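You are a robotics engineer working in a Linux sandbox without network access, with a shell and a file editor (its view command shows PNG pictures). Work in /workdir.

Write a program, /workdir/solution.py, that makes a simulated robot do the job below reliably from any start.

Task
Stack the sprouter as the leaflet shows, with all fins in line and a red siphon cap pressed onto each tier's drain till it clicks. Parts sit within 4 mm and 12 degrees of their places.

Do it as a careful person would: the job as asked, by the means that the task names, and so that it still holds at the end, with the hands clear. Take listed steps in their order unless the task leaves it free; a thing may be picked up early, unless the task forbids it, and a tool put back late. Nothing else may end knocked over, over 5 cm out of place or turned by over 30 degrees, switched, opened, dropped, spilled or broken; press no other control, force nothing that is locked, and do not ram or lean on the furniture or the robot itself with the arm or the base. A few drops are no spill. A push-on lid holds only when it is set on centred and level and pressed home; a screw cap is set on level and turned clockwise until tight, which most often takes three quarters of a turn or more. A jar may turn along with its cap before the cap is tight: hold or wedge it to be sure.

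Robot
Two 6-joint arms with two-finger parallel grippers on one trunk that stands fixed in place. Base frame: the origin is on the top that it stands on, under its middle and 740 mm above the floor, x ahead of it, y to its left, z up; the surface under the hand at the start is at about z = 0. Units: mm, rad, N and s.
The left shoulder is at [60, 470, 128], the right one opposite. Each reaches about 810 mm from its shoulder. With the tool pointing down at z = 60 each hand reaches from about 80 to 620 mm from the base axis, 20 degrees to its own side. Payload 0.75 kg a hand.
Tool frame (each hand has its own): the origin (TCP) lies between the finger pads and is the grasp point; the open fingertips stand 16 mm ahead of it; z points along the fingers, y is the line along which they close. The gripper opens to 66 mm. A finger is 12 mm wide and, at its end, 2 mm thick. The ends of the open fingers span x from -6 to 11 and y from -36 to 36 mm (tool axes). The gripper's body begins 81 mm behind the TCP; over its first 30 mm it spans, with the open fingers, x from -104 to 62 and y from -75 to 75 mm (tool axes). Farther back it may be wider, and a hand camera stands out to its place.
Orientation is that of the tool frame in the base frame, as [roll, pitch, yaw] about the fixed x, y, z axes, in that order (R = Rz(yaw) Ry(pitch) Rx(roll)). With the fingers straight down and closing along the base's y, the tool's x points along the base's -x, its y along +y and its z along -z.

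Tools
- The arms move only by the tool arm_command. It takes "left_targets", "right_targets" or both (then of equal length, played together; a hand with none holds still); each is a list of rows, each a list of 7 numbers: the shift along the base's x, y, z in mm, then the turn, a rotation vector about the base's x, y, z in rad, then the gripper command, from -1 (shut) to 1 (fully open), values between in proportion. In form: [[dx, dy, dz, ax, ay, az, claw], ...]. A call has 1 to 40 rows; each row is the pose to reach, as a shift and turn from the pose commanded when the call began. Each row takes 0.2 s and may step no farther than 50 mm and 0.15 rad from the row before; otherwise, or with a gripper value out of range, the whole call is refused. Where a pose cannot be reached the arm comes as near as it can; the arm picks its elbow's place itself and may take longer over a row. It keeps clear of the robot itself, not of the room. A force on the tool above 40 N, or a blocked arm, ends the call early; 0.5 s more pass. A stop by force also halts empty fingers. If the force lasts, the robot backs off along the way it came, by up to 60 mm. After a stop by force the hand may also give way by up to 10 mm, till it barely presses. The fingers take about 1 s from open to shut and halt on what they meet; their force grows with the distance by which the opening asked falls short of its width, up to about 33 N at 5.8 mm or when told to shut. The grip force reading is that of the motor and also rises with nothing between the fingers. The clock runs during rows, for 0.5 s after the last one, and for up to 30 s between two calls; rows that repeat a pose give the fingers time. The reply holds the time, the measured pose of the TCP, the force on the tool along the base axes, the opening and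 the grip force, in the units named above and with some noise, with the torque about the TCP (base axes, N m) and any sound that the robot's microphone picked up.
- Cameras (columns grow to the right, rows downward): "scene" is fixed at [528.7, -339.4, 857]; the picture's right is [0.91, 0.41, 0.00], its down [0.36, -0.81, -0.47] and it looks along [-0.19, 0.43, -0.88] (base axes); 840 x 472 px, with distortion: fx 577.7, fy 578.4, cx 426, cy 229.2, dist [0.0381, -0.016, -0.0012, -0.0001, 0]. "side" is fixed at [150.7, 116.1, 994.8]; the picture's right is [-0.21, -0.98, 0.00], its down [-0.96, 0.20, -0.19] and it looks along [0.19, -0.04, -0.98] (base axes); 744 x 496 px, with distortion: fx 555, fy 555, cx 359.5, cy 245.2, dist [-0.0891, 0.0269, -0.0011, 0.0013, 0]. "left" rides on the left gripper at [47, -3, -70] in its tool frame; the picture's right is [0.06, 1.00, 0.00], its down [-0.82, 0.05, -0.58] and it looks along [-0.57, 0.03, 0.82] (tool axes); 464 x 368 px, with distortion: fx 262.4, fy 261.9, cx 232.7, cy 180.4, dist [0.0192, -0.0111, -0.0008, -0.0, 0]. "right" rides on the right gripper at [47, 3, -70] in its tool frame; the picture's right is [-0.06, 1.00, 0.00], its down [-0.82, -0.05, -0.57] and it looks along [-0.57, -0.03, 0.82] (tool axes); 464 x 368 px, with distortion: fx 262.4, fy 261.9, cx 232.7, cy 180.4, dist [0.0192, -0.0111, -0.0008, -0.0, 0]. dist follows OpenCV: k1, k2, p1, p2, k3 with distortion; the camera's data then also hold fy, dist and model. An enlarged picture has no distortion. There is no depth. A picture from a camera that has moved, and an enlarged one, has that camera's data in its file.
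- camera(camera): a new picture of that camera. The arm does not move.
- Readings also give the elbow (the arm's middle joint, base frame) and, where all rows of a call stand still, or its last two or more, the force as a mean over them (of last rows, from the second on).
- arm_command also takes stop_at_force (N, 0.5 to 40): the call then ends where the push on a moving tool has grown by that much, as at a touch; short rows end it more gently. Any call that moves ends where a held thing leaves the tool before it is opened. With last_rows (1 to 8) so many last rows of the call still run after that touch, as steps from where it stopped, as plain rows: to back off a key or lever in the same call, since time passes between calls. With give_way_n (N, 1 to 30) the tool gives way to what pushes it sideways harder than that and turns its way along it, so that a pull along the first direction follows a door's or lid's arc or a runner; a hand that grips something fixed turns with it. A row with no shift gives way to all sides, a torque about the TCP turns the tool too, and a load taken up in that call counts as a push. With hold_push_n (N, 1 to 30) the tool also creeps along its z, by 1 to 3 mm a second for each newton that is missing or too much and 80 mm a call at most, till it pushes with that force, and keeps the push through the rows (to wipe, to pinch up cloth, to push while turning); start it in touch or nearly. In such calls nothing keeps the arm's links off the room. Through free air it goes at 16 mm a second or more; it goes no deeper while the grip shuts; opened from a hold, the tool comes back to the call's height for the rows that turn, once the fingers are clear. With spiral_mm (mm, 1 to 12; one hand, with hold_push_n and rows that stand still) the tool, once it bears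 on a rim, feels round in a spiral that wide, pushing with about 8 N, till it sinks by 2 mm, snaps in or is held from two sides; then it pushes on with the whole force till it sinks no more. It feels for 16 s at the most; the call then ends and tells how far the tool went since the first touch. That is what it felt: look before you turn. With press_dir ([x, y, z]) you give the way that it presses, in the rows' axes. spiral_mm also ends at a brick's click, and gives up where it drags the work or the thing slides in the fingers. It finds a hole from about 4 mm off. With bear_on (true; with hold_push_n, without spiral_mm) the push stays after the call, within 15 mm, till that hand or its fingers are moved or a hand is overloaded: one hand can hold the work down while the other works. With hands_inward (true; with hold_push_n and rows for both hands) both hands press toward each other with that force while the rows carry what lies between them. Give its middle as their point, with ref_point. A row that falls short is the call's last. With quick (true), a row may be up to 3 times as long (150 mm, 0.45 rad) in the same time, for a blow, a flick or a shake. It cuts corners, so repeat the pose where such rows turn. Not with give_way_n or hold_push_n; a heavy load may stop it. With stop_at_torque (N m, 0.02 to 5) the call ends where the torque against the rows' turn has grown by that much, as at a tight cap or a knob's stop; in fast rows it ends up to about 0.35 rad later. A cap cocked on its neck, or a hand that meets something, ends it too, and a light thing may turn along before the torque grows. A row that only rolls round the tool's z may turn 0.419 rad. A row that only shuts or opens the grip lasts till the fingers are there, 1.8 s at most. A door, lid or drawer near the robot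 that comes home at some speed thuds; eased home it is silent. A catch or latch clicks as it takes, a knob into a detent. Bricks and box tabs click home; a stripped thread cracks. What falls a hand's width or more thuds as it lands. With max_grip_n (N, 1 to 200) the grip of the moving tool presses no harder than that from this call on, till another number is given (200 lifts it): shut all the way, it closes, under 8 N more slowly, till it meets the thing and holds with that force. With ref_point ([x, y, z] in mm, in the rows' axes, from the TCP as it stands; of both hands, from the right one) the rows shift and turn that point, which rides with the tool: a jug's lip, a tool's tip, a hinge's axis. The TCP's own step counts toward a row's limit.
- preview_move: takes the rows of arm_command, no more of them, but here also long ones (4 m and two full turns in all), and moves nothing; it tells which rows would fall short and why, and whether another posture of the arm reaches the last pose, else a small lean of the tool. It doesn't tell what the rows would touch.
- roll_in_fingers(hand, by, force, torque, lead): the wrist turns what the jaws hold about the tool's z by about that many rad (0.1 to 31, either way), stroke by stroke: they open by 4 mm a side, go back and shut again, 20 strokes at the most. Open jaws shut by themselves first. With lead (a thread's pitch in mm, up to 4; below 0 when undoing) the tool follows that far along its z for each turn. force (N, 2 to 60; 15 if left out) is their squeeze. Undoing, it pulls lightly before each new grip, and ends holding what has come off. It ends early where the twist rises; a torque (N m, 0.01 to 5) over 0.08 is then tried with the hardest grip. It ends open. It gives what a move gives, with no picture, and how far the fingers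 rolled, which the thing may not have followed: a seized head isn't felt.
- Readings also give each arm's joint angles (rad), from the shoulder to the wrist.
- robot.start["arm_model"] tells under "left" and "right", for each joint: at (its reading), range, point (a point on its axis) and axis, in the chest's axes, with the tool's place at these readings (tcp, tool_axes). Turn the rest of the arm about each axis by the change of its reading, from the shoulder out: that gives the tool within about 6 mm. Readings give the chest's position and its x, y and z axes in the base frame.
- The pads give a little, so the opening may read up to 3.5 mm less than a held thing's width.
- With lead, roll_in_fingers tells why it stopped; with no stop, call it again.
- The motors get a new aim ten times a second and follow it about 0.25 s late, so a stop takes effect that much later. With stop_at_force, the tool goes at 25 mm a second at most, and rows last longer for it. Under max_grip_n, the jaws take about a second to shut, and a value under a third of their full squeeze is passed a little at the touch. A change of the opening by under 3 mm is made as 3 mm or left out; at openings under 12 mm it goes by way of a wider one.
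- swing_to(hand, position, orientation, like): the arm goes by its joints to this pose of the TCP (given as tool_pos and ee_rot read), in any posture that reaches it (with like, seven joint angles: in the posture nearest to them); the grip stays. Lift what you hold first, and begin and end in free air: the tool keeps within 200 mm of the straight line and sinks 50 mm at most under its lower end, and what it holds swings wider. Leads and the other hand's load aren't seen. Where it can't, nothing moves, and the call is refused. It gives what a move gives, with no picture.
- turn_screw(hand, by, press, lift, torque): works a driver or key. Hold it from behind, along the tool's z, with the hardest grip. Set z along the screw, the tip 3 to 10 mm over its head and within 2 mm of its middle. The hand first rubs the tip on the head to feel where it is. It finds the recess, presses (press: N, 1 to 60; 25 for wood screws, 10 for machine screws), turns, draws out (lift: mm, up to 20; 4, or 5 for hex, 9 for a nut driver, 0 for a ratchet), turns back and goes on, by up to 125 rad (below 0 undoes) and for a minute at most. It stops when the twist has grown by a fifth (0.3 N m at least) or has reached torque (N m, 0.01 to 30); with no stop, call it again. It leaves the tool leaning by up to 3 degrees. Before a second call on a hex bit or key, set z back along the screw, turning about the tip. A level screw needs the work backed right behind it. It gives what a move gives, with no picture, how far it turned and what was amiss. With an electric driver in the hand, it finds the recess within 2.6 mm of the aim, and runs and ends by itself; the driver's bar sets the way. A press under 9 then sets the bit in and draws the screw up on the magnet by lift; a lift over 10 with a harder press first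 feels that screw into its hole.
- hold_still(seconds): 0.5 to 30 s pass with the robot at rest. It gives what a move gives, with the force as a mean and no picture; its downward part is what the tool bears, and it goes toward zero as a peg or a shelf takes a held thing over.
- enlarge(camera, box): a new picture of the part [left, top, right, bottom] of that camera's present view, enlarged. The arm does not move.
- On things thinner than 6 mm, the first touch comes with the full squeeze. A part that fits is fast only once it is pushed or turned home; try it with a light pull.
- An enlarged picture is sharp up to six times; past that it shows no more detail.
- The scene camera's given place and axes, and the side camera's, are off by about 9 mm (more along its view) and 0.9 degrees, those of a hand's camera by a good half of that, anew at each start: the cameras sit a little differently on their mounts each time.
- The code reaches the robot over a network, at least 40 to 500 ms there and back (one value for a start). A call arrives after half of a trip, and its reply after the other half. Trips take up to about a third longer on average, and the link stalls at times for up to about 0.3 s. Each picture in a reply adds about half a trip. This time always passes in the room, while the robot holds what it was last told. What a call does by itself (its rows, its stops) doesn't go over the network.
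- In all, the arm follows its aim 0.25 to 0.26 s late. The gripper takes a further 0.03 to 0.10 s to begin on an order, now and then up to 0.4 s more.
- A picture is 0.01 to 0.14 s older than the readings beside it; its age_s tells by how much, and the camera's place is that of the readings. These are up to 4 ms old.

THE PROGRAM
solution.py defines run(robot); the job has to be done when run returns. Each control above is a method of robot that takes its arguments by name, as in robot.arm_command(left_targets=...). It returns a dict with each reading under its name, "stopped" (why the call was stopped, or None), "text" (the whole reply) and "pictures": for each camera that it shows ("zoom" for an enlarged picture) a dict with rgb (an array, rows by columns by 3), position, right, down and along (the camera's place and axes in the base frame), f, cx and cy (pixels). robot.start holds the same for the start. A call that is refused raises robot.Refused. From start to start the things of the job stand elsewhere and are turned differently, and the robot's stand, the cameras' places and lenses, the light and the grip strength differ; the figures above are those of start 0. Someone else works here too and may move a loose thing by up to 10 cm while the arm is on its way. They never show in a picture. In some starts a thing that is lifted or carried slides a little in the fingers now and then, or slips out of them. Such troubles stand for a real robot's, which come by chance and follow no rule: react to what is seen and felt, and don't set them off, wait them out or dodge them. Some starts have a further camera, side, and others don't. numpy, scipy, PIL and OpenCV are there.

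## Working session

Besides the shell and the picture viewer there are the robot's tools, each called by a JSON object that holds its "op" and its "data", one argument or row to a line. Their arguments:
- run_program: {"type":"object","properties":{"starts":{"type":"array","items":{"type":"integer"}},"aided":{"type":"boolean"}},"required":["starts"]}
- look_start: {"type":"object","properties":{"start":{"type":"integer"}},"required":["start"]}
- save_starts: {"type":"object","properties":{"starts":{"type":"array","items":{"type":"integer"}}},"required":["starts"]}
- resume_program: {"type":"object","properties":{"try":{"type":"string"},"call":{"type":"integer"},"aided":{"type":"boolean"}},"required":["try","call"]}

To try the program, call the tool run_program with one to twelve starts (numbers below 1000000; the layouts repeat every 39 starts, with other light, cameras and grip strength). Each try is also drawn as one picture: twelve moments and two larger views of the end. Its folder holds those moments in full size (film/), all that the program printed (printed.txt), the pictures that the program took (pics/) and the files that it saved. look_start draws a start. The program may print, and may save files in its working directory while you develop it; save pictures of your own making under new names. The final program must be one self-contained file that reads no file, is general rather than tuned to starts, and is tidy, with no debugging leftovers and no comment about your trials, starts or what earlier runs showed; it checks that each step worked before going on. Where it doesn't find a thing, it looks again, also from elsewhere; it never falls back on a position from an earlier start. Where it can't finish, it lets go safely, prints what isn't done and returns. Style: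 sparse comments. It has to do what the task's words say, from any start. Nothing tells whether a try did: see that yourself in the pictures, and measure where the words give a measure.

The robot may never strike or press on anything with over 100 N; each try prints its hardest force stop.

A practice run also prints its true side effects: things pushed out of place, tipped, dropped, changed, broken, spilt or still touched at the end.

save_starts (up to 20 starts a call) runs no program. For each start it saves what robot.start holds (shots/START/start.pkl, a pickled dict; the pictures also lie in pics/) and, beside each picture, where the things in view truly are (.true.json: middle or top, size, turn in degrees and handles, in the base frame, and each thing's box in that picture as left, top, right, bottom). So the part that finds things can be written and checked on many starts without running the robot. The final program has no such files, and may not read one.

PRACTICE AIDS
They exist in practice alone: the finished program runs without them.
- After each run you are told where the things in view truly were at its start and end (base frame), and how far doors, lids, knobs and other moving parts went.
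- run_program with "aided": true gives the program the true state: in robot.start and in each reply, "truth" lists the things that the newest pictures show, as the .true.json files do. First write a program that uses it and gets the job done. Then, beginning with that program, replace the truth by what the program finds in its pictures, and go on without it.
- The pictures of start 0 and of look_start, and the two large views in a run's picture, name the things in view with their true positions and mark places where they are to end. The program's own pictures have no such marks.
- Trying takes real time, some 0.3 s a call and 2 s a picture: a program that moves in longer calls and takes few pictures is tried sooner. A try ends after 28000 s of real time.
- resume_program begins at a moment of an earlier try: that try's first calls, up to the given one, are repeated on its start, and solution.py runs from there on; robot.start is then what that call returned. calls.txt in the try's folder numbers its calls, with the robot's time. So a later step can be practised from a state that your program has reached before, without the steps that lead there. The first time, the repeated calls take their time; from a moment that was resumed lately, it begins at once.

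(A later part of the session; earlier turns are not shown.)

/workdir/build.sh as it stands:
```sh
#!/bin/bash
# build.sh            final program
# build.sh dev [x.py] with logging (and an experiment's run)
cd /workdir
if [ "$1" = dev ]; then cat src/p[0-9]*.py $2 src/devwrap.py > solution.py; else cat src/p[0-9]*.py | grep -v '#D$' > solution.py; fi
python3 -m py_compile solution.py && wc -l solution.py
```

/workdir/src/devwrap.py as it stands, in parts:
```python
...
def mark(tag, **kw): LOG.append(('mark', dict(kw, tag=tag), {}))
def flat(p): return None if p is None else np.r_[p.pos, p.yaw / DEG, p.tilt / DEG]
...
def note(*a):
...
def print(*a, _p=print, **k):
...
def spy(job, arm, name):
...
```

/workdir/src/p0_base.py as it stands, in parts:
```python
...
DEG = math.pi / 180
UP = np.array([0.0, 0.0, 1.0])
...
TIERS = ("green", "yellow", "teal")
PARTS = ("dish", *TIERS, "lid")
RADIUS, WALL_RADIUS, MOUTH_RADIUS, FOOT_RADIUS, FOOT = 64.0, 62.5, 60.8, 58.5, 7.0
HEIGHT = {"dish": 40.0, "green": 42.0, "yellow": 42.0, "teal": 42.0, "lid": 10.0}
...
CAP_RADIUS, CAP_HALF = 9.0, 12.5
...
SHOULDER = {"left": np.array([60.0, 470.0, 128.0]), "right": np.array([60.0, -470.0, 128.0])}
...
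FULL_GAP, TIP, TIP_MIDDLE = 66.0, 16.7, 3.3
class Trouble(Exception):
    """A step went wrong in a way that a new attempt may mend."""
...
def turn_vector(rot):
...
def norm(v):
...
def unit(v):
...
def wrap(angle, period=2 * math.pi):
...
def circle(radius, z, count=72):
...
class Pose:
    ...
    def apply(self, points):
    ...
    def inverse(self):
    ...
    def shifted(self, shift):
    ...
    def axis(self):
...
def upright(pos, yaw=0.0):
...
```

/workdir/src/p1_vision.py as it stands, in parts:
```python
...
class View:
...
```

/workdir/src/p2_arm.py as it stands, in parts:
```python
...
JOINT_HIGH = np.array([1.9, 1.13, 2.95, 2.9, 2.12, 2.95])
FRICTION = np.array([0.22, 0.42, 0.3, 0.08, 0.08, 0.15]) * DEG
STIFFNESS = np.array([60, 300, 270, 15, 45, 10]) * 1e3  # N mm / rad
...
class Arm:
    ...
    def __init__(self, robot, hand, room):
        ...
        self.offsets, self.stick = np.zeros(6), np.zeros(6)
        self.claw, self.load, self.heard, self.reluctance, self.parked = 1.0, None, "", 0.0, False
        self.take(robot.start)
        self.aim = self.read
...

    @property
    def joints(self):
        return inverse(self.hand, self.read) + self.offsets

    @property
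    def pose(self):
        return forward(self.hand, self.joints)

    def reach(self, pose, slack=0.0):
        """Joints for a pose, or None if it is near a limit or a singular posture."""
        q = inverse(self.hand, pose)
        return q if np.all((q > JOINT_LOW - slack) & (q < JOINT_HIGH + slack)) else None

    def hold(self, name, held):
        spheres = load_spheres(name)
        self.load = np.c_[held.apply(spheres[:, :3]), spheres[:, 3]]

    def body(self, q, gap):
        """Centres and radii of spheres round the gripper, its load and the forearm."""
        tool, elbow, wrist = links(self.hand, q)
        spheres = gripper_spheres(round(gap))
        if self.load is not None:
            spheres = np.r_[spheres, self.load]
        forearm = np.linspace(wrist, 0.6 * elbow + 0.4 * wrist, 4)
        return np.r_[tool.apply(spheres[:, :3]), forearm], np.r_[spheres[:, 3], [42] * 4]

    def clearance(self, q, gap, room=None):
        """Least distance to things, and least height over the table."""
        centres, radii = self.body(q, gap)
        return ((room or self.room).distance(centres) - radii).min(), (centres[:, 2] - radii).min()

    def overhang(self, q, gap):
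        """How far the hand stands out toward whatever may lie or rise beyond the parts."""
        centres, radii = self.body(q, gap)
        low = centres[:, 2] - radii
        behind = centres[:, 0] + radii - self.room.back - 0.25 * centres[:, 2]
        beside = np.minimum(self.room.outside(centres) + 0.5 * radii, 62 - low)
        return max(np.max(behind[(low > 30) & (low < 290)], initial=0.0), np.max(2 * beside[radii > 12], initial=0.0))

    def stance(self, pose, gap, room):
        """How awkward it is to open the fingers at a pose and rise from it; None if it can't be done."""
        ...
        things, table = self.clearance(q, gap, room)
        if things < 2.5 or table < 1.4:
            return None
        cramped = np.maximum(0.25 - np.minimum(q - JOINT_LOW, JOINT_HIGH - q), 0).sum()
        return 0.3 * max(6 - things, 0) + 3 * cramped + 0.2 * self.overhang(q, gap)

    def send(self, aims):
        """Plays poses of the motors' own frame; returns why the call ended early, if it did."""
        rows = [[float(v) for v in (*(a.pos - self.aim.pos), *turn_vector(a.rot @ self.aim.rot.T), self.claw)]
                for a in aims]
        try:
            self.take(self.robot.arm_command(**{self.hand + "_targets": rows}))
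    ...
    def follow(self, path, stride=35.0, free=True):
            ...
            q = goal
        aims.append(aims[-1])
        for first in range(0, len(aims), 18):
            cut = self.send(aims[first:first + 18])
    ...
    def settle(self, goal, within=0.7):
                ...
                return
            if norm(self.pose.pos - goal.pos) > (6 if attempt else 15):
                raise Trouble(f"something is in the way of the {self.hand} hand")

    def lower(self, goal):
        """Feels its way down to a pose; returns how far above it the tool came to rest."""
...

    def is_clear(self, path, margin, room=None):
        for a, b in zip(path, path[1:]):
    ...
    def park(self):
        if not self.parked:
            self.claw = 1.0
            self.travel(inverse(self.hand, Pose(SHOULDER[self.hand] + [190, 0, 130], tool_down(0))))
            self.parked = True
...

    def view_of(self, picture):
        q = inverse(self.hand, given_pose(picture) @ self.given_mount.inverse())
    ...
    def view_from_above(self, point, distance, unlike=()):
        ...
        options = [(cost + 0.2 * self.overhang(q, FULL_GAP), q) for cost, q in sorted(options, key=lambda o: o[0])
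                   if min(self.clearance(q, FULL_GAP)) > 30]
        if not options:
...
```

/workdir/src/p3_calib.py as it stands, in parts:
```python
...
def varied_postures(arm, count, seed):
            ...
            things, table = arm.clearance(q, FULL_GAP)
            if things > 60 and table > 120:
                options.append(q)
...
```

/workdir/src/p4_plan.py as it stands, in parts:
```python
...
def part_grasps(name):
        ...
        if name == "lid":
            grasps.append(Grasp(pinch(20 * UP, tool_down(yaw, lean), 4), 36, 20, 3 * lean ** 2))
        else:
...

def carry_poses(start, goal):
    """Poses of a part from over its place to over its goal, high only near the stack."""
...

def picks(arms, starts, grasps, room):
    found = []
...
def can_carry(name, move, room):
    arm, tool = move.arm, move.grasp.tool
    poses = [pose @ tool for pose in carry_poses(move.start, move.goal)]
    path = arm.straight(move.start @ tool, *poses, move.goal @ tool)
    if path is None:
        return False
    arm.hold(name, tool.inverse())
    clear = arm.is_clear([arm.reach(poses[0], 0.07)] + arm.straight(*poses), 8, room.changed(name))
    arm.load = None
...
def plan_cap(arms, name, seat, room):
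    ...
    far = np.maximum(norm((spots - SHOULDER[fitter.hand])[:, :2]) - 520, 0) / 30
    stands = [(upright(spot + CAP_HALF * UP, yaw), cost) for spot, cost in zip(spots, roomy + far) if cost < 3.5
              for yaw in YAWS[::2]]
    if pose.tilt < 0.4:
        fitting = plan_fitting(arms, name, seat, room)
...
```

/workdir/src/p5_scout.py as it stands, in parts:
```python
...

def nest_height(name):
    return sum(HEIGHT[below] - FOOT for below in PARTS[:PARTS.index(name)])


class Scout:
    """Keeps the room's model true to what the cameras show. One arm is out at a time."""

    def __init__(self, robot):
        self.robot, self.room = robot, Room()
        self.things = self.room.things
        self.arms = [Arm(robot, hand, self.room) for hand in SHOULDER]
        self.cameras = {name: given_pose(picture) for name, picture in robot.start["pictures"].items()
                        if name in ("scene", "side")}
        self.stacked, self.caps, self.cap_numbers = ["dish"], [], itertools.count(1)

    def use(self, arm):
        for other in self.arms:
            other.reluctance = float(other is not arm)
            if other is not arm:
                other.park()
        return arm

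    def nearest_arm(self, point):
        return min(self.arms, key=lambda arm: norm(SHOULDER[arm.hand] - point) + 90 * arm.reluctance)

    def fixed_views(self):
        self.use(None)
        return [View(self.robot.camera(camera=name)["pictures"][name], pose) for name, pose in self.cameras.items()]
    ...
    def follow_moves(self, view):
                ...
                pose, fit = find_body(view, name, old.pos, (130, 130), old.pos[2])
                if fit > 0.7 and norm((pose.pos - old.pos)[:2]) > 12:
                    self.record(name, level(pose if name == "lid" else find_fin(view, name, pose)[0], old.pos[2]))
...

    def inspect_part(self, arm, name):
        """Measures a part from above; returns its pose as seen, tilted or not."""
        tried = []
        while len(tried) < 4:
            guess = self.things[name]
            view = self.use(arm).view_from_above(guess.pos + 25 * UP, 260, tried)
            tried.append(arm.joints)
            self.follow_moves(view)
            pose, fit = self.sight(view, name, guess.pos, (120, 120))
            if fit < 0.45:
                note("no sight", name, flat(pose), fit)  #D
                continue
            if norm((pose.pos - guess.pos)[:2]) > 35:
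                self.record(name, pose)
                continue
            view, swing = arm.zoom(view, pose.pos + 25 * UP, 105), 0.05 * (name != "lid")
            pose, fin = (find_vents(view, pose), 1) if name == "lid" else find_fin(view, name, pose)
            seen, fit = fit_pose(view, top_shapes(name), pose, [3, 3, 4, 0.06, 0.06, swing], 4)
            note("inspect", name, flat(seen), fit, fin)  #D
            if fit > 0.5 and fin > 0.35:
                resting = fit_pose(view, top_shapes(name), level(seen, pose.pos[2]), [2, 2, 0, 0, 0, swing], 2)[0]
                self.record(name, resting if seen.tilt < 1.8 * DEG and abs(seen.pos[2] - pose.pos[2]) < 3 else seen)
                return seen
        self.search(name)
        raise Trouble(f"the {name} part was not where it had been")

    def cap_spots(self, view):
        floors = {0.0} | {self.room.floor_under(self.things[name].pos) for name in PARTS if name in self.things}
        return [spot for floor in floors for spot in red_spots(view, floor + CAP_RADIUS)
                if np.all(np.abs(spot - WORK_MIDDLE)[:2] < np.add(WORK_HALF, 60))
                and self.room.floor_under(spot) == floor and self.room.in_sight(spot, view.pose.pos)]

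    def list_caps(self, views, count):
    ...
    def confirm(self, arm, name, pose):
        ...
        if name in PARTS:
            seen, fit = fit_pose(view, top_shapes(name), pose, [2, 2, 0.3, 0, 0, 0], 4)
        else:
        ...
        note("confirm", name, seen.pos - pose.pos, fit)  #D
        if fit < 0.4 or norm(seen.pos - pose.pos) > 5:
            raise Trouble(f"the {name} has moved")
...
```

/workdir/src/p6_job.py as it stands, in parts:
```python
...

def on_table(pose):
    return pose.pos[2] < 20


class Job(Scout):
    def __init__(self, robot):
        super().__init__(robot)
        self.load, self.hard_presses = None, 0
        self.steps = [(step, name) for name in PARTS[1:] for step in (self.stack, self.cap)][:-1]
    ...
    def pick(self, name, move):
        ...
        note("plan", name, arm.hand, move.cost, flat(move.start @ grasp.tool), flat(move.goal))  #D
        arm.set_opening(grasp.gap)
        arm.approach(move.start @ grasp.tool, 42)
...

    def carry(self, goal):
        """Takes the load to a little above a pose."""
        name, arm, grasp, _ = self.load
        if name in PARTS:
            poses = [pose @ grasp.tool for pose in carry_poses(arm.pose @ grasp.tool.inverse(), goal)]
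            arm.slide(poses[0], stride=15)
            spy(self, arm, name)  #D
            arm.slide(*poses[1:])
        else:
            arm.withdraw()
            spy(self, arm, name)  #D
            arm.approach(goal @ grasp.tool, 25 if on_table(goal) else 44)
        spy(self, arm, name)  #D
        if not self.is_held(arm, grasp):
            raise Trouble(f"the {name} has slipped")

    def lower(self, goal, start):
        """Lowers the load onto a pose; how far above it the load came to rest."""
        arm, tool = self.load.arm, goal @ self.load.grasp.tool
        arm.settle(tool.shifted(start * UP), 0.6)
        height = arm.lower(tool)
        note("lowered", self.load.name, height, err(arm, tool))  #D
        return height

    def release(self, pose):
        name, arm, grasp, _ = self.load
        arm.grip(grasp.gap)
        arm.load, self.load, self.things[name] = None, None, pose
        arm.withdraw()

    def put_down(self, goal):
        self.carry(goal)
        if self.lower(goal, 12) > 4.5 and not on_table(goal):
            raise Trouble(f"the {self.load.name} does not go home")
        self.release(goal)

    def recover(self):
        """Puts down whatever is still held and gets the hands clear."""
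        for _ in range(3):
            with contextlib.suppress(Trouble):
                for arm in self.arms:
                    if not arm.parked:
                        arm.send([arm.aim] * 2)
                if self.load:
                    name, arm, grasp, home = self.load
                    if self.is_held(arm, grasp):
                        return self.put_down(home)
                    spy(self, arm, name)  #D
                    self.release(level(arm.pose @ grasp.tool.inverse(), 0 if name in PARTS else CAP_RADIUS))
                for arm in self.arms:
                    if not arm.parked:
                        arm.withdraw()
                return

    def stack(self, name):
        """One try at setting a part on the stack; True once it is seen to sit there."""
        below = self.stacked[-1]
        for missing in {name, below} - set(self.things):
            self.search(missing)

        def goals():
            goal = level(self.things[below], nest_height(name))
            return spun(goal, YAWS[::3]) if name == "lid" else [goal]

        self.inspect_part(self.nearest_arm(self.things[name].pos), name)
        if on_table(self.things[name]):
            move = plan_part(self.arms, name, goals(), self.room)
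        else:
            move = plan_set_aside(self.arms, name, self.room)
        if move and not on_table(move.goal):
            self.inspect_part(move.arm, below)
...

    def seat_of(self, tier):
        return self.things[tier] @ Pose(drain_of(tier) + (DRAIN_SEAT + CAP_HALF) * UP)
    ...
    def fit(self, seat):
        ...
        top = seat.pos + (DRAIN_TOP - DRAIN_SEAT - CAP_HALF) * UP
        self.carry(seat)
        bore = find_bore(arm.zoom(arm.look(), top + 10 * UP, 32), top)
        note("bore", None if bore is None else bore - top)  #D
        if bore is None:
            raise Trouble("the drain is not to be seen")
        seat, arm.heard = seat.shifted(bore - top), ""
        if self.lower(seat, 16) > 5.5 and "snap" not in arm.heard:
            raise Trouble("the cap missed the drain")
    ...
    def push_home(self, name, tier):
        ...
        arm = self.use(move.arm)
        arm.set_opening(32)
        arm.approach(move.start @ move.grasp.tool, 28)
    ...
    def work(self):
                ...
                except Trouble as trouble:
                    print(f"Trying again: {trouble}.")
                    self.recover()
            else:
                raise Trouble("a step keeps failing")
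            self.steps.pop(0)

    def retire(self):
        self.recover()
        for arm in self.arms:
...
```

```bash
cd /workdir && cat > ed.py <<'EOF'
class F:
    def __init__(s,p): s.p='/workdir/src/'+p; s.s=open(s.p).read()
    def rep(s,a,b):
        assert s.s.count(a)==1,(s.s.count(a),a); s.s=s.s.replace(a,b); return s
    def span(s,a,b,new):
        assert s.s.count(a)==1,(s.s.count(a),a); i=s.s.index(a); j=s.s.index(b,i+1) if b else len(s.s); s.s=s.s[:i]+new+s.s[j:]; return s
    def save(s): open(s.p,'w').write(s.s)
EOF
python3 - <<'EOF'
from ed import F
f=F('p2_arm.py')
f.rep('[0.22, 0.42, 0.3, 0.08, 0.08, 0.15]','[0.23, 0.44, 0.39, 0.11, 0.06, 0.2]')
f.rep('''        self.claw, self.load, self.heard, self.reluctance, self.parked = 1.0, None, "", 0.0, False
''','''        self.opening, self.load, self.heard = FULL_GAP, None, ""
        self.reluctance, self.parked, self.shunned = 0.0, False, []
''')
f.rep('''        """Least distance to things, and least height over the table."""
        centres, radii = self.body(q, gap)
        return ((room or self.room).distance(centres) - radii).min(), (centres[:, 2] - radii).min()
''','''        """Least distance to things, with more to spare far from the fingers, and least height over the table."""
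        centres, radii = self.body(q, gap)
        spare = np.minimum(0.06 * norm(centres - centres[0]), 7)
        return ((room or self.room).distance(centres) - radii - spare).min(), (centres[:, 2] - radii).min()
''')
f.rep('''        return 0.3 * max(6 - things, 0) + 3 * cramped + 0.2 * self.overhang(q, gap)
''','''        failed = sum(norm(q - other) < 0.35 for other in self.shunned)
        return 0.3 * max(6 - things, 0) + 3 * cramped + 0.2 * self.overhang(q, gap) + 2 * failed
''')
f.rep('if things < 2.5 or table < 1.4:','if things < 1.5 or table < 1.4:')
f.rep('''        rows = [[float(v) for v in (*(a.pos - self.aim.pos), *turn_vector(a.rot @ self.aim.rot.T), self.claw)]
                for a in aims]
''','''        claw = 2 * self.opening / FULL_GAP - 1
        rows = [[float(v) for v in (*(a.pos - self.aim.pos), *turn_vector(a.rot @ self.aim.rot.T), claw)] for a in aims]
''')
f.rep('''        aims.append(aims[-1])
''','''        aims += aims[-1:] * (3 if norm(q - self.joints) > 1.5 * DEG else 1)
''')
f.rep('(6 if attempt else 15)','(8 if attempt else 12)')
f.span('    def is_clear(','    def view_of(','''    @property
    def span(self):
        return max(self.gap, self.opening)

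    def is_clear(self, path, margin, room=None):
        for a, b in zip(path, path[1:]):
            for q in np.linspace(a, b, 2 + int(np.abs(b - a) @ [30, 30, 22, 10, 10, 7]))[1:]:
                things, table = self.clearance(q, self.span, room)
                if things < margin or table < 30:
                    return False
        return True

    def travel(self, goal):
        """Goes to a joint posture, by way of a higher one if need be."""
        start, random = self.joints, np.random.default_rng(0)
        margin = min(12, *(self.clearance(q, self.span)[0] - 2 for q in (start, goal)))
        limit = max(self.overhang(q, self.span) for q in (start, goal)) + 3
        for attempt in range(200):
            via = (start + goal) / 2
            if attempt:
                via += random.normal(0, [0.2, 0.2, 0.2, 0.3, 0.3, 0.3]) - [0, min(0.03 * attempt, 0.5), 0, 0, 0, 0]
                via = np.clip(via, JOINT_LOW, JOINT_HIGH)
            way = np.r_[np.linspace(start, via, 9), np.linspace(via, goal, 9)]
            if all(self.overhang(q, self.span) < limit + attempt / 10 for q in way):
                if self.is_clear([start, via, goal], margin):
                    self.parked = False
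                    return self.follow([via, goal])
        raise Trouble(f"the {self.hand} arm finds no clear way")

    def headroom(self, pose):
        """The pose raised until even the open hand is well clear, as far as the arm reaches."""
        raised = pose
        for rise in range(15, 170, 15):
            path = self.straight(raised, pose.shifted(rise * UP))
            if path is None:
                break
            raised = pose.shifted(rise * UP)
            if rise >= 75 and self.clearance(path[-1], FULL_GAP)[0] > 16:
                break
        return raised

    def approach(self, pose, rise):
        self.travel(inverse(self.hand, self.headroom(pose)))
        self.settle(pose.shifted(rise * UP), 1.5)

    def withdraw(self):
        self.slide(self.headroom(self.pose))

    def park(self):
        if not self.parked:
            self.opening = FULL_GAP
            self.travel(inverse(self.hand, Pose(SHOULDER[self.hand] + [190, 0, 130], tool_down(0))))
            self.parked = True

    def grip(self, gap):
        self.opening = gap
        self.send([self.aim] * 3)

''')
f.rep('''        self.claw = 1.0
        self.travel(min(options''','''        self.opening = FULL_GAP
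        self.travel(min(options''')
f.rep('if min(self.clearance(q, FULL_GAP)) > 30]','if min(self.clearance(q, FULL_GAP)) > 25]')
f.save()

f=F('p3_calib.py').rep('if things > 60 and table > 120','if things > 55 and table > 120'); f.save()

f=F('p4_plan.py')
f.rep('4), 36, 20, 3 * lean ** 2))','4), 40, 24, 3 * lean ** 2))')
f.span('def carry_poses(','def picks(','''def nest_height(name):
    return sum(HEIGHT[below] - FOOT for below in PARTS[:PARTS.index(name)])


def on_table(pose):
    return pose.pos[2] < 20


def carry_poses(name, start, goal):
    """Poses of a part from over its place to over its goal, high only near the stack."""
    first, last = (max(min(pose.pos[2], nest_height(name)) + 50, 70) for pose in (start, goal))
    length = norm((goal.pos - start.pos)[:2]) + 1e-6
    climb = [max(1 - 215 / length, 0), max(1 - 170 / length, 0)] if last > first else [min(170 / length, 1), 1]
    stops = [(0, first), (climb[0], first), (climb[1], last), (1, last)]
    poses = [between(start, goal, share) for share, _ in stops]
    return [pose.shifted((z - pose.pos[2]) * UP) for pose, (_, z) in zip(poses, stops)]


def carry_path(name, start, goal, tool):
    """Tool poses for a carry. Over the stack it ends off-centre, so that the camera sees past the tier."""
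    path = [pose @ tool for pose in carry_poses(name, start, goal)]
    if name in TIERS and not on_table(goal):
        path.append(path[-1].shifted(-0.4 * (goal.rot @ tool.pos) * [1, 1, 0]))
    return path


''')
f.rep('''    poses = [pose @ tool for pose in carry_poses(move.start, move.goal)]
    path = arm.straight(move.start @ tool, *poses, move.goal @ tool)
    if path is None:
        return False
''','''    poses = carry_path(name, move.start, move.goal, tool)
    if arm.straight(move.start @ tool, *poses, move.goal @ tool) is None:
        return False
''')
f.rep('arm.straight(*poses), 8, room.changed(name))','arm.straight(*poses), 4, room.changed(name))')
f.rep('''    stands = [(upright(spot + CAP_HALF * UP, yaw), cost) for spot, cost in zip(spots, roomy + far) if cost < 3.5
              for yaw in YAWS[::2]]
''','''    shaded = np.maximum(RADIUS + 0.9 * seat.pos[2] - norm((spots - seat.pos)[:, :2]), 0) / 35
    stands = [(upright(spot + CAP_HALF * UP, yaw), cost + shade)
              for spot, cost, shade in zip(spots, roomy + far, shaded) if cost < 3.5 for yaw in YAWS[::2]]
''')
f.save()

f=F('p5_scout.py')
f.rep('''def nest_height(name):
    return sum(HEIGHT[below] - FOOT for below in PARTS[:PARTS.index(name)])
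''','''def rests_at(pose, z):
    """Whether a part lies flat at this height, with no side raised."""
    return abs(pose.pos[2] - z) < 3 and pose.pos[2] - z + RADIUS * pose.tilt < 3.8


def in_plain_view(view, name, pose):
    rim = view.project(pose.apply(circle(RADIUS, HEIGHT[name])))
    return unit(view.pose.pos - pose.pos)[2] > 0.6 and view.shows(rim).mean() > 0.7
''')
f.rep('if fit > 0.7 and norm((pose.pos - old.pos)[:2]) > 12:','if fit > 0.7 and norm((pose.pos - old.pos)[:2]) > 14 and in_plain_view(view, name, pose):')
f.span('    def inspect_part(','    def cap_spots(','''    def inspect_part(self, arm, name):
        """Measures a part from above; returns its pose as seen, tilted or not."""
        tried, swing = [], 0.05 * (name != "lid")
        while len(tried) < 5:
            aim = self.things[name].pos + 25 * UP
            view = self.use(arm).view_from_above(aim, 260, tried)
            tried.append(arm.joints)
            self.follow_moves(view)
            guess = self.things[name]
            if norm((guess.pos - aim)[:2]) > 35:
                continue
            close = arm.zoom(view, guess.pos + 25 * UP, 105)
            pose, fit = find_rim(close, name, guess, 16)
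            if fit < 0.52:
                note("no rim", name, flat(pose), fit)  #D
                pose, fit = self.sight(view, name, guess.pos, (120, 120))
                note("sight", name, flat(pose), fit)  #D
                if fit > 0.45:
                    self.record(name, pose)
                continue
            pose, fin = (find_vents(close, pose), 1) if name == "lid" else find_fin(close, name, pose)
            seen, fit = fit_pose(close, top_shapes(name), pose, [1, 1, 2, 0.03, 0.03, swing], 2)
            note("inspect", name, flat(seen), fit, fin)  #D
            if fit > 0.48 and fin > 0.35:
                z = 0.0 if on_table(seen) else nest_height(name)
                resting = fit_pose(close, top_shapes(name), level(seen, z), [2, 2, 0, 0, 0, swing], 2)[0]
                self.record(name, resting if rests_at(seen, z) else seen)
                return seen
        self.search(name)
        raise Trouble(f"the {name} part was not where it had been")

''')
f.rep('[2, 2, 0.3, 0, 0, 0], 4)','[2, 2, 0.3, 0, 0, 0], 2.5)')
f.rep('if fit < 0.4 or norm(seen.pos','if fit < 0.42 or norm(seen.pos')
f.save()

f=F('p6_job.py')
f.rep('''def on_table(pose):
    return pose.pos[2] < 20


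''','')
f.rep('self.load, self.hard_presses = None, 0','self.load, self.hard_presses, self.twist = None, 0, 0.0')
f.rep('arm.set_opening(grasp.gap)','arm.opening = grasp.gap').rep('arm.set_opening(32)','arm.opening = 32')
f.span('    def carry(self','    def lower(','''    def carry(self, goal):
        """Takes the load to a little above a pose."""
        name, arm, grasp, _ = self.load
        if name in PARTS:
            poses = carry_path(name, arm.pose @ grasp.tool.inverse(), goal, grasp.tool)
            arm.slide(poses[0], stride=15)
            spy(self, arm, name)  #D
            arm.slide(*poses[1:])
        else:
            arm.withdraw()
            spy(self, arm, name)  #D
            arm.approach(goal @ grasp.tool, 25 if on_table(goal) else 46)
        spy(self, arm, name)  #D
        if not self.is_held(arm, grasp):
            raise Trouble(f"the {name} has slipped")

    def peek(self):
        """Looks past the held tier at the stack; how far that is from where it was measured."""
        name, arm, grasp, _ = self.load
        view, held, top = arm.look(), arm.pose @ grasp.tool.inverse(), self.stacked[-1]
        for shape in (body_shape(name), FIN_SHAPE):
            view.hide(np.r_[held.apply(shape), held.apply(shape) - 25 * UP], 4)
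        seen, fit = fit_pose(view, top_shapes(top), self.things[top], [1.2, 1.2, 0, 0, 0, 0], 2.5)
        note("peek", top, seen.pos - self.things[top].pos, fit)  #D
        mark("peek", name=name, top=top, held=(held.pos, held.rot), pose=(self.things[top].pos, self.things[top].rot), n=self.robot.n)  #D
        if fit < 0.35:
            raise Trouble("the stack has moved")
        return seen.pos - self.things[top].pos

''')
f.span('    def put_down(','    def seat_of(','''    def put_down(self, goal):
        """A part may have slid down in the fingers, so its way down is felt from well above."""
        name, arm, grasp, _ = self.load
        self.carry(goal)
        if name in TIERS and not on_table(goal):
            goal = goal.shifted(self.peek())
            arm.slide((goal @ grasp.tool).shifted(50 * UP))
        if self.lower(goal, 38 if name in PARTS else 12) > 28:
            raise Trouble(f"something is under the {name}")
        self.release(goal)

    def recover(self):
        """Puts down whatever is still held, where it came from if that can be done, and gets the hands clear."""
        out = [arm for arm in self.arms if not arm.parked]
        for attempt in range(5):
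            with contextlib.suppress(Trouble):
                for arm in out:
                    arm.send([arm.aim] * 2)
                if not self.load:
                    for arm in out:
                        arm.withdraw()
                    return
                name, arm, grasp, home = self.load
                if self.is_held(arm, grasp) and attempt < 3:
                    return self.put_down(home)
                here, rest = arm.pose @ grasp.tool.inverse(), 0.0 if name in PARTS else CAP_RADIUS
                if self.is_held(arm, grasp) and attempt < 4:
                    arm.lower(arm.pose.shifted((rest - here.pos[2]) * UP))
                spy(self, arm, name)  #D
                return self.release(level(here, rest))

    def goals_of(self, name):
        """Where a part belongs: on the stack, with its fin or one of its vents over the dish's fin."""
        goal = level(self.things[self.stacked[-1]], nest_height(name))
        return spun(goal, (YAWS[::3] if name == "lid" else YAWS[:1]) - self.twist)

    def stack(self, name):
        """One try at setting a part on the stack; True once it is seen to sit there."""
        below = self.stacked[-1]
        for missing in {name, below} - set(self.things):
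            self.search(missing)
        self.inspect_part(self.nearest_arm(self.things[name].pos), name)
        if on_table(self.things[name]):
            move = plan_part(self.arms, name, self.goals_of(name), self.room)
        else:
            move = plan_set_aside(self.arms, name, self.room)
        if move and not on_table(move.goal):
            self.inspect_part(move.arm, below)
            move = plan_part([move.arm], name, self.goals_of(name), self.room)
        if move is None:
            raise Trouble(f"there is no way to carry the {name}")
        self.pick(name, move)
        self.put_down(move.goal)
        if on_table(move.goal):
            return False
        off = move.goal.inverse() @ self.inspect_part(move.arm, name)
        note("placed", name, flat(off))  #D
        spy(self, move.arm, name)  #D
        twist = wrap(off.yaw, math.pi / 4 if name == "lid" else 2 * math.pi)
        if not rests_at(off, 0) or norm(off.pos) > 8 or abs(twist) > 6 * DEG:
            raise Trouble(f"the {name} does not sit right")
        self.stacked.append(name)
        self.twist = twist
        return True

''')
f.rep('''        self.carry(seat)
        bore = find_bore(''','''        self.carry(seat)
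        hover, tool = arm.pose, seat @ grasp.tool
        arm.slide(tool @ Pose([-8, 0, 46 / tool.axis[2]]))
        bore = find_bore(''')
f.rep('''        seat, arm.heard = seat.shifted(bore - top), ""
''','''        arm.slide(hover)
        seat, arm.heard = seat.shifted(bore - top), ""
''')
f.rep('''                    print(f"Trying again: {trouble}.")
''','''                    print(f"Trying again: {trouble}.")
                    for arm in self.arms:
                        arm.shunned.append(arm.joints)
''')
f.rep('''            self.steps.pop(0)
''','''            self.steps.pop(0)
            for arm in self.arms:
                arm.shunned.clear()
''')
f.save()
EOF
grep -n "claw\|set_opening" src/*.py; time python3 t3.py 'range(39)'
```

```text
src/p2_arm.py:187:        claw = 2 * self.opening / FULL_GAP - 1
src/p2_arm.py:188:        rows = [[float(v) for v in (*(a.pos - self.aim.pos), *turn_vector(a.rot @ self.aim.rot.T), claw)] for a in aims]
0 gR0:0 cL0:2 cR45:2 cL0:2 | yL0:0 cR0:2 cL45:2 cL0:1 | tL0:1 cR0:2 cL45:2 cL0:1 | lL28:4 leaf 30 pan 5 15s
1 gL0:0 cL0:1 cL45:1 cL0:1 | yL0:0 cR0:2 cR45:1 cL12:3 | tL0:1 cR0:2 cL45:2 cL0:1 | lL15:4 lL15:3 leaf 48 pan 9 29s
2 gL0:0 cL0:1 cL45:1 cL0:1 | yL0:0 cL45:1 cL0:1 | tL0:0 cL45:2 cL0:1 | lL15:3 leaf 62 pan 35 12s
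3 gL0:0 cL0:1 cL45:2 cL0:1 | yL0:0 cR0:1 cL45:2 cL0:1 | tL0:0 cR20:5 cL45:2 cL0:1 | lL15:3 leaf 17 pan 12 9s
4 gL0:0 cL0:1 cL45:1 cL0:1 | yL0:0 cR0:1 cR45:1 cL0:2 | tL0:1 cR20:3 cR45:2 cL0:2 | lL15:3 leaf 34 pan 12 15s
5 gL0:0 cL45:2 cL0:1 | yL0:0 cR20:3 cR45:1 cL0:2 | tL0:0 cR20:5 cR45:2 cL0:2 | lL15:4 lR28:5 leaf 18 pan 14 18s
6 gL0:0 cL0:1 cL45:2 cL0:1 | yL0:0 cR0:2 cR45:1 cL0:2 | tL0:0 cR0:2 cL45:2 cL0:1 | lL28:4 leaf 22 pan 21 17s
7 gL0:0 cL0:0 cL45:1 cL0:1 | yL0:0 cR0:2 cR45:1 cL0:2 | tL0:1 cR0:2 cR45:1 cL0:2 | lL15:3 leaf 71 pan 47 24s
8 gL0:0 cL0:1 cL45:1 cL0:1 | yL0:0 cR14:6 cL45:2 cL0:1 | tL0:1 cR20:4 cR45:1 cL0:2 | lL28:4 leaf 13 pan 6 23s
9 gL0:0 cL45:1 cL0:1 | yL0:0 cR0:2 cR45:1 cL12:3 | tL0:1 cR0:2 cL45:2 cL0:1 | lL28:4 leaf 56 pan 14 10s
10 gL0:0 cL0:1 cL45:2 cL0:1 | yL0:0 cR0:2 cL45:2 cL0:1 | tL0:0 cR20:3 cR45:1 cL0:2 | lL28:4 leaf 26 pan 30 13s
11 gL0:0 cL0:1 cL45:1 cL0:1 | yL0:0 cR20:4 cR45:1 cL12:3 | tL0:0 cL24:3 | lL15:3 leaf 55 pan 15 12s
12 gL0:0 cL0:0 cL45:1 cL0:1 | yL0:0 cR0:2 cL45:2 cL0:1 | tL0:0 cR20:4 cL45:2 cL0:1 | lL28:4 leaf 32 pan 4 13s
13 gL0:1 cL45:2 cL0:1 | yL0:0 cL35:3 cL45:1 cL0:1 | tL0:0 cR14:7 cR45:2 cL0:2 | lL15:3 leaf 23 pan 12 9s
14 gL0:0 cL45:4 cL0:1 | yL0:0 cR0:2 cL45:2 cL0:1 | tL0:0 cR20:8 cR45:2 cL0:2 | lL15:3 leaf 20 pan 19 10s
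15 gR0:0 cL0:2 cL45:1 cL0:1 | yL0:0 cR20:3 cL45:2 cL12:2 | tL0:0 cR0:2 cL45:2 cL0:1 | lL28:4 leaf 22 pan 27 14s
16 gL0:1 cL0:1 cL45:2 cL0:1 | yL0:0 cR45:2 cL0:2 | tL0:1 cR20:4 cL45:2 cL0:1 | lL28:4 leaf 14 pan 10 12s
17 gR0:0 cL0:2 cR45:3 cR12:2 | yL0:1 cR0:2 cR45:1 cL0:2 | tL0:0 cR0:2 cR45:1 cL0:2 | lR15:4 leaf 21 pan 20 9s
18 gL0:0 cL0:1 cL45:1 cL0:1 | yL0:0 cL45:1 cL0:1 | tL0:0 cR35:13 cR45:1 cL0:2 | lL15:3 leaf 24 pan -7 16s
19 gL0:0 cL0:1 cL45:2 cL0:1 | yL0:0 cR0:2 cL45:2 cL0:1 | tL0:0 cR45:4 cL0:2 | lL28:4 leaf 41 pan 13 8s
20 gL0:0 cL0:1 cL45:2 cL0:1 | yL0:0 cR0:1 cL45:2 cL0:1 | tL0:0 cR20:8 cR45:1 cL0:2 | lL28:4 leaf 20 pan 20 13s
21 gR0:0 cL0:2 cR45:2 cL0:2 | yL0:0 cR0:2 cR45:2 cL0:2 | tL0:1 cR0:2 cR45:1 cL0:2 | lR15:4 leaf 42 pan 5 17s
22 gL0:0 cL0:1 cL45:1 cL0:1 | yL0:0 cL45:1 cL12:2 | tL0:0 cR20:3 cR45:1 cL0:2 | lL15:3 leaf 21 pan 20 10s
23 gL0:0 cL0:1 cL45:1 cL0:1 | yL0:0 cL0:1 cL45:1 cL0:1 | tL0:0 cL20:2 cL45:1 cL0:1 | lL15:4 lL0:2 leaf 34 pan 73 23s
24 gL0:0 cL0:1 cL45:1 cL0:1 | yL0:0 cR0:2 cL45:2 cL0:1 | tL0:0 cR45:3 cL0:2 | lL28:4 leaf 58 pan 33 7s
25 gL0:0 cL0:1 cR45:2 cL0:2 | yL0:0 cR0:2 cL45:2 cL0:1 | tL0:0 cR0:2 cL45:2 cL0:1 | lL28:4 leaf 29 pan 4 8s
26 gR0:0 cL0:2 cR45:2 cL0:2 | yL0:0 cR45:2 cL0:2 | tL0:1 cR0:2 cL45:2 cL0:1 | lL15:3 leaf 37 pan 12 7s
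27 gL0:0 cL0:1 cL45:1 cL0:1 | yL0:0 cR0:2 cR45:1 cL0:2 | tL0:0 cR35:19 cR45:2 cL0:2 | lL28:4 leaf 13 pan 3 15s
28 gL0:0 cL0:1 cL45:1 cL0:1 | yL0:0 cR14:6 cR45:1 cL0:3 | tL0:0 cR14:7 cR45:1 cL0:2 | lL28:4 leaf 17 pan 3 11s
29 gL0:1 cL0:0 cL45:1 cL0:1 | yL0:0 cR0:2 cL45:2 cL0:1 | tL0:0 cR0:1 cR45:2 cL0:2 | lL28:4 leaf 63 pan 11 12s
30 gL0:1 cL0:1 cL45:1 cL0:1 | yL0:0 cL0:0 cL45:1 cL0:1 | tL0:0 cR20:3 cR45:1 cL0:2 | lL15:3 leaf 36 pan 10 13s
31 gL0:0 cL0:1 cL45:1 cL0:1 | yL0:0 cR0:2 cR45:1 cL0:2 | tL0:1 cR20:4 cR45:1 cL0:2 | lL28:4 leaf 33 pan -0 14s
32 gR0:0 cL0:2 cR45:2 cL0:2 | yL0:0 cR0:2 cR45:2 cL12:3 | tL0:0 cR0:2 cL45:2 cL0:1 | lL15:3 leaf 38 pan 11 12s
33 gL0:0 cL0:1 cL45:2 cL0:1 | yL0:0 cR0:2 cR45:1 cL0:2 | tL0:0 cR0:2 cR45:1 cL0:2 | lL15:3 leaf 38 pan 13 12s
34 gL0:1 cL0:1 cL45:1 cL0:1 | yL0:0 cR0:2 cR45:1 cL0:2 | tL0:0 cR0:2 cL45:2 cL0:1 | lL15:3 leaf 33 pan 11 16s
35 gL0:1 cL0:1 cL45:1 cL0:1 | yL0:0 cL45:1 cL0:1 | tL0:0 cR0:2 cR45:1 cL0:2 | lL15:3 leaf 28 pan 21 9s
36 gL0:0 cL0:1 cR45:2 cL0:2 | yL0:0 cL45:1 cL0:1 | tL0:0 cR45:4 cL0:2 | lL15:4 lR28:5 leaf 78 pan 38 11s
37 gR0:1 cL0:2 cR45:2 cL0:2 | yL0:0 cR0:2 cR45:1 cL0:2 | tL0:1 cR0:2 cR45:2 cL0:2 | lL15:3 leaf 37 pan 20 13s
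38 gL0:0 cL45:1 cL0:1 | yL0:0 cR0:2 cR45:1 cL0:2 | tL0:0 cR0:2 cL45:2 cL0:1 | lL28:4 leaf 54 pan 8 7s
real	4m19.630s
user	8m31.010s
sys	0m0.219s
```

```bash
cd /workdir && python3 - <<'EOF'
from ed import F
f=F('p4_plan.py')
f.rep('''def carry_poses(name, start, goal):''','''def headway(name):
    """How high a part is carried over the stack: enough for it to slide to the fingertips."""
    return 36.0 if name == "lid" else 50.0


def carry_poses(name, start, goal):''')
f.rep('nest_height(name)) + 50, 70)','nest_height(name)) + headway(name), 70)').save()
f=F('p6_job.py')
f.rep('''            arm.slide((goal @ grasp.tool).shifted(50 * UP))
        if self.lower(goal, 38 if name in PARTS else 12) > 28:
''','''            arm.slide((goal @ grasp.tool).shifted(headway(name) * UP))
        if self.lower(goal, headway(name) - 12 if name in PARTS else 12) > headway(name) - 20:
''').save()
EOF
./build.sh dev
```

```text
1783 solution.py
```

{"op": "run_program", "data": {
  "starts": [0,14,18],
  "aided": true
}}

```text
start 0: the program ran to its end; ended at 867 s after 642 calls; force stops 0; side effects: none; picture: runs/018_start0/film.png
truly, at the start (base frame, mm): drip dish middle [294.0, 61.0, 20.0], turned -80.0 degrees; wheat tier middle [304.0, -117.0, 21.0], turned -88.0 degrees; lentil tier middle [475.0, 194.0, 21.0], turned -40.0 degrees; radish tier middle [164.0, 266.0, 21.0], turned -56.0 degrees; sprouter lid middle [479.0, 9.0, 17.0], turned -93.0 degrees; siphon cap middle [525.0, -160.0, 9.0], turned 75.0 degrees; siphon cap middle [469.0, -93.0, 9.0], turned -7.0 degrees; siphon cap middle [338.0, 234.0, 9.0], turned 24.0 degrees; pineapple cube middle [319.0, -255.0, 25.0], turned -89.0 degrees; carrot stub middle [381.0, -254.0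, 19.0], turned -89.0 degrees; apple wedge middle [253.0, -252.0, 18.0], turned -68.0 degrees; cucumber round middle [445.0, -252.0, 24.0], turned -69.0 degrees; pineapple cube middle [318.0, -326.0, 25.0], turned -66.0 degrees; carrot stub middle [381.0, -325.0, 19.0], turned -111.0 degrees; apple wedge middle [253.0, -326.0, 18.0], turned -108.0 degrees; shallow foil pan middle [382.0, -325.0, 11.0], turned -90.0 degrees
truly, at the end (base frame, mm): drip dish middle [291.0, 62.0, 20.0], turned -83.0 degrees; wheat tier middle [290.0, 63.0, 54.0], turned -81.0 degrees; lentil tier middle [296.0, 61.0, 89.0], turned 38.0 degrees; radish tier middle [294.0, 68.0, 124.0], turned 155.0 degrees; sprouter lid middle [298.0, 66.0, 155.0], turned -125.0 degrees; siphon cap middle [281.0, 90.0, 88.0], turned -33.0 degrees; siphon cap middle [287.0, 37.0, 123.0], turned -39.0 degrees; siphon cap middle [332.0, 69.0, 53.0], turned 176.0 degrees; apple wedge middle [255.0, -397.0, 18.0], turned -109.0 degrees; pineapple cube middle [316.0, -395.0, 25.0], turned -105.0 degrees; apple wedge middle [253.0, -326.0, 18.0], turned -108.0 degrees; pineapple cube middle [318.0, -326.0, 25.0], turned -66.0 degrees; carrot stub middle [382.0, -395.0, 19.0], turned -70.0 degrees; week box middle [324.0, -650.0, 30.0], turned -90.0 degrees; carrot stub middle [381.0, -325.0, 19.0], turned -111.0 degrees; cucumber round middle [445.0, -397.0, 24.0], turned -70.0 degrees
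The sprouter is stacked and all three caps are on.
calls 642

start 14: the program ran to its end; ended at 1483 s after 786 calls; force stops 0; side effects: none; picture: runs/018_start14/film.png
truly, at the start (base frame, mm): drip dish middle [264.0, 94.0, 20.0], turned -92.0 degrees; wheat tier middle [290.0, -87.0, 21.0], turned 132.0 degrees; lentil tier middle [475.0, 194.0, 21.0], turned -40.0 degrees; radish tier middle [173.0, 279.0, 21.0], turned -120.0 degrees; sprouter lid middle [488.0, 12.0, 17.0], turned -86.0 degrees; siphon cap middle [471.0, -111.0, 9.0], turned 58.0 degrees; siphon cap middle [593.0, -154.0, 9.0], turned 133.0 degrees; siphon cap middle [406.0, 413.0, 9.0], turned -26.0 degrees; pineapple cube middle [319.0, -255.0, 25.0], turned -89.0 degrees; carrot stub middle [381.0, -254.0, 19.0], turned -89.0 degrees; apple wedge middle [253.0, -252.0, 18.0], turned -68.0 degrees; cucumber round middle [445.0, -252.0, 24.0], turned -69.0 degrees; pineapple cube middle [318.0, -326.0, 25.0], turned -66.0 degrees; carrot stub middle [381.0, -325.0, 19.0], turned -111.0 degrees; kale floret middle [510.0, -253.0, 23.0], turned -85.0 degrees; apple wedge middle [253.0, -326.0, 18.0], turned -108.0 degrees
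truly, at the end (base frame, mm): drip dish middle [264.0, 93.0, 20.0], turned -92.0 degrees; wheat tier middle [264.0, 93.0, 54.0], turned -91.0 degrees; lentil tier middle [269.0, 91.0, 89.0], turned 29.0 degrees; radish tier middle [269.0, 98.0, 124.0], turned 148.0 degrees; sprouter lid middle [276.0, 94.0, 155.0], turned -91.0 degrees; siphon cap middle [260.0, 121.0, 88.0], turned -109.0 degrees; siphon cap middle [259.0, 68.0, 123.0], turned -172.0 degrees; siphon cap middle [306.0, 92.0, 53.0], turned 164.0 degrees; apple wedge middle [255.0, -397.0, 18.0], turned -109.0 degrees; pineapple cube middle [316.0, -395.0, 25.0], turned -105.0 degrees; apple wedge middle [253.0, -326.0, 18.0], turned -108.0 degrees; pineapple cube middle [318.0, -326.0, 25.0], turned -66.0 degrees; carrot stub middle [382.0, -395.0, 19.0], turned -70.0 degrees; week box middle [324.0, -650.0, 30.0], turned -90.0 degrees; carrot stub middle [381.0, -325.0, 19.0], turned -111.0 degrees; cucumber round middle [445.0, -397.0, 24.0], turned -70.0 degrees
Trying again: the left arm cannot go straight there.
Trying again: the left arm cannot go straight there.
The sprouter is stacked and all three caps are on.
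calls 786

start 18: the program ran to its end; ended at 1232 s after 828 calls; force stops 0; side effects: none; picture: runs/018_start18/film.png
truly, at the start (base frame, mm): drip dish middle [280.0, 179.0, 20.0], turned -89.0 degrees; wheat tier middle [182.0, -13.0, 21.0], turned -82.0 degrees; lentil tier middle [472.0, 260.0, 21.0], turned -44.0 degrees; radish tier middle [227.0, 400.0, 21.0], turned -87.0 degrees; sprouter lid middle [397.0, -29.0, 17.0], turned -119.0 degrees; siphon cap middle [534.0, -66.0, 9.0], turned -33.0 degrees; siphon cap middle [585.0, -104.0, 9.0], turned 149.0 degrees; siphon cap middle [549.0, 427.0, 9.0], turned -119.0 degrees; carrot stub middle [382.0, -345.0, 19.0], turned -70.0 degrees; cucumber round middle [445.0, -347.0, 24.0], turned -70.0 degrees; pineapple cube middle [316.0, -345.0, 25.0], turned -105.0 degrees; week box middle [324.0, -600.0, 30.0], turned -90.0 degrees; kale floret middle [510.0, -348.0, 23.0], turned -108.0 degrees; apple wedge middle [255.0, -347.0, 18.0], turned -109.0 degrees; carrot stub middle [381.0, -275.0, 19.0], turned -111.0 degrees; cucumber round middle [446.0, -274.0, 24.0], turned -103.0 degrees
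truly, at the end (base frame, mm): drip dish middle [280.0, 179.0, 20.0], turned -89.0 degrees; wheat tier middle [280.0, 178.0, 54.0], turned -89.0 degrees; lentil tier middle [286.0, 175.0, 89.0], turned 31.0 degrees; radish tier middle [286.0, 181.0, 124.0], turned 152.0 degrees; sprouter lid middle [292.0, 179.0, 155.0], turned -132.0 degrees; apple wedge middle [255.0, -347.0, 18.0], turned -109.0 degrees; week box middle [324.0, -600.0, 30.0], turned -90.0 degrees; pineapple cube middle [316.0, -345.0, 25.0], turned -105.0 degrees; carrot stub middle [382.0, -345.0, 19.0], turned -70.0 degrees; apple wedge middle [253.0, -276.0, 18.0], turned -108.0 degrees; pineapple cube middle [318.0, -276.0, 25.0], turned -66.0 degrees; cucumber round middle [445.0, -347.0, 24.0], turned -70.0 degrees; carrot stub middle [381.0, -275.0, 19.0], turned -111.0 degrees; shallow foil pan middle [382.0, -275.0, 11.0], turned -90.0 degrees; apple wedge middle [253.0, -202.0, 18.0], turned -68.0 degrees; pineapple cube middle [319.0, -205.0, 25.0], turned -89.0 degrees
Trying again: a cap was not where it had been.
The sprouter is stacked and all three caps are on.
calls 828
```

```bash
cd /workdir && ls runs/018_start14 runs/018_start14/film | head -40; cat runs/018_start14/printed.txt | cut -c1-300 | head; grep -h "peek\|placed\|lowered [gytl]\|no rim\|sight\|moved\|Trying" runs/018_start*/notes.txt | cut -c1-110
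```

```text
runs/018_start14:
calls.txt
film
film.png
log.pkl
notes.txt
pics
printed.txt
solution.py

runs/018_start14/film:
00_0s.png
01_88s.png
02_175s.png
03_321s.png
04_528s.png
05_659s.png
06_835s.png
07_932s.png
08_1141s.png
09_1358s.png
10_1428s.png
11_1483s.png
Trying again: the left arm cannot go straight there.
Trying again: the left arm cannot go straight there.
The sprouter is stacked and all three caps are on.
calls 786
[84] peek dish [ 0.1  0.3 -0. ] 0.95
[103] lowered green 0.22 [ 0.  -0.   0.2 -0.4  0.2 -0. ]
[108] placed green [-1.  -0.5 -0.7  0.2  0.5]
[269] peek green [0.2 0.2 0. ] 0.83
[279] lowered yellow 23.16 [-1.1  0.4 27.4  0.1  0.2 -0. ]
[284] placed yellow [0.5 0.6 0.5 0.2 0.4]
[412] peek yellow [-0.   0.3 -0. ] 0.83
[433] lowered teal 0.19 [-0.9  1.1  1.2  0.1  0.1 -0.4]
[438] placed teal [ 0.5 -1.5  0.2 -1.5  0.4]
[631] lowered lid 4.51 [-1.3  0.2  5.  -0.5  0.2 -0.1]
[636] placed lid [-0.9 -0.8 -0.2  4.   0.7]
[83] peek dish [0.  0.8 0. ] 0.54
[105] lowered green 5.4 [-0.1 -1.3  5.5  0.6 -0.1  0. ]
[113] placed green [ 0.1  1.1 -0.5  0.2  0.4]
[284] peek green [ 0.2  0.6 -0. ] 0.7
[307] lowered yellow 0.51 [ 0.1 -0.3  0.5 -0.2 -0.1 -0.2]
[312] placed yellow [-0.8  0.5  0.2 -0.2  0. ]
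[464] peek yellow [ 0.1 -0.4  0. ] 0.96
[481] lowered teal 0.23 [ 0.3  0.4  0.2 -0.2  0.   0.2]
[486] placed teal [-0.3  0.1 -0.3  0.1  0.3]
[692] Trying again: the left arm cannot go straight there.
[719] Trying again: the left arm cannot go straight there.
[775] lowered lid -0.74 [-0.2 -0.2 -0.7 -0.3 -0.2  0.4]
[780] placed lid [ 0.5  0.  -0.6  1.   0.3]
[82] peek dish [-0.2  0.6 -0. ] 0.7
[104] lowered green 0.36 [0.1 1.  0.3 0.1 0.  0.6]
[109] placed green [-0.7 -0.5 -0.4 -0.2  0.4]
[124] spot moved cap 3 [ 265.1 -262.4    9. ]
[124] Trying again: a cap was not where it had been.
[402] peek green [-0.2  0.5 -0. ] 0.92
[420] lowered yellow -0.42 [-0.6 -0.2 -0.4 -0.2 -0.1 -0.1]
[425] placed yellow [0.6 0.6 0.  0.1 0.3]
[608] peek yellow [-0.2 -0.1 -0. ] 0.94
[623] lowered teal -0.52 [-0.2  0.1 -0.5 -0.1 -0.2 -0.1]
[628] placed teal [-0.1  1.1 -0.2  0.2  0.4]
[818] lowered lid -1.14 [-0.3 -0.5 -1.1 -0.  -0.1  0.2]
[823] placed lid [ 0.2  0.9 -0.7  1.   0.5]
```

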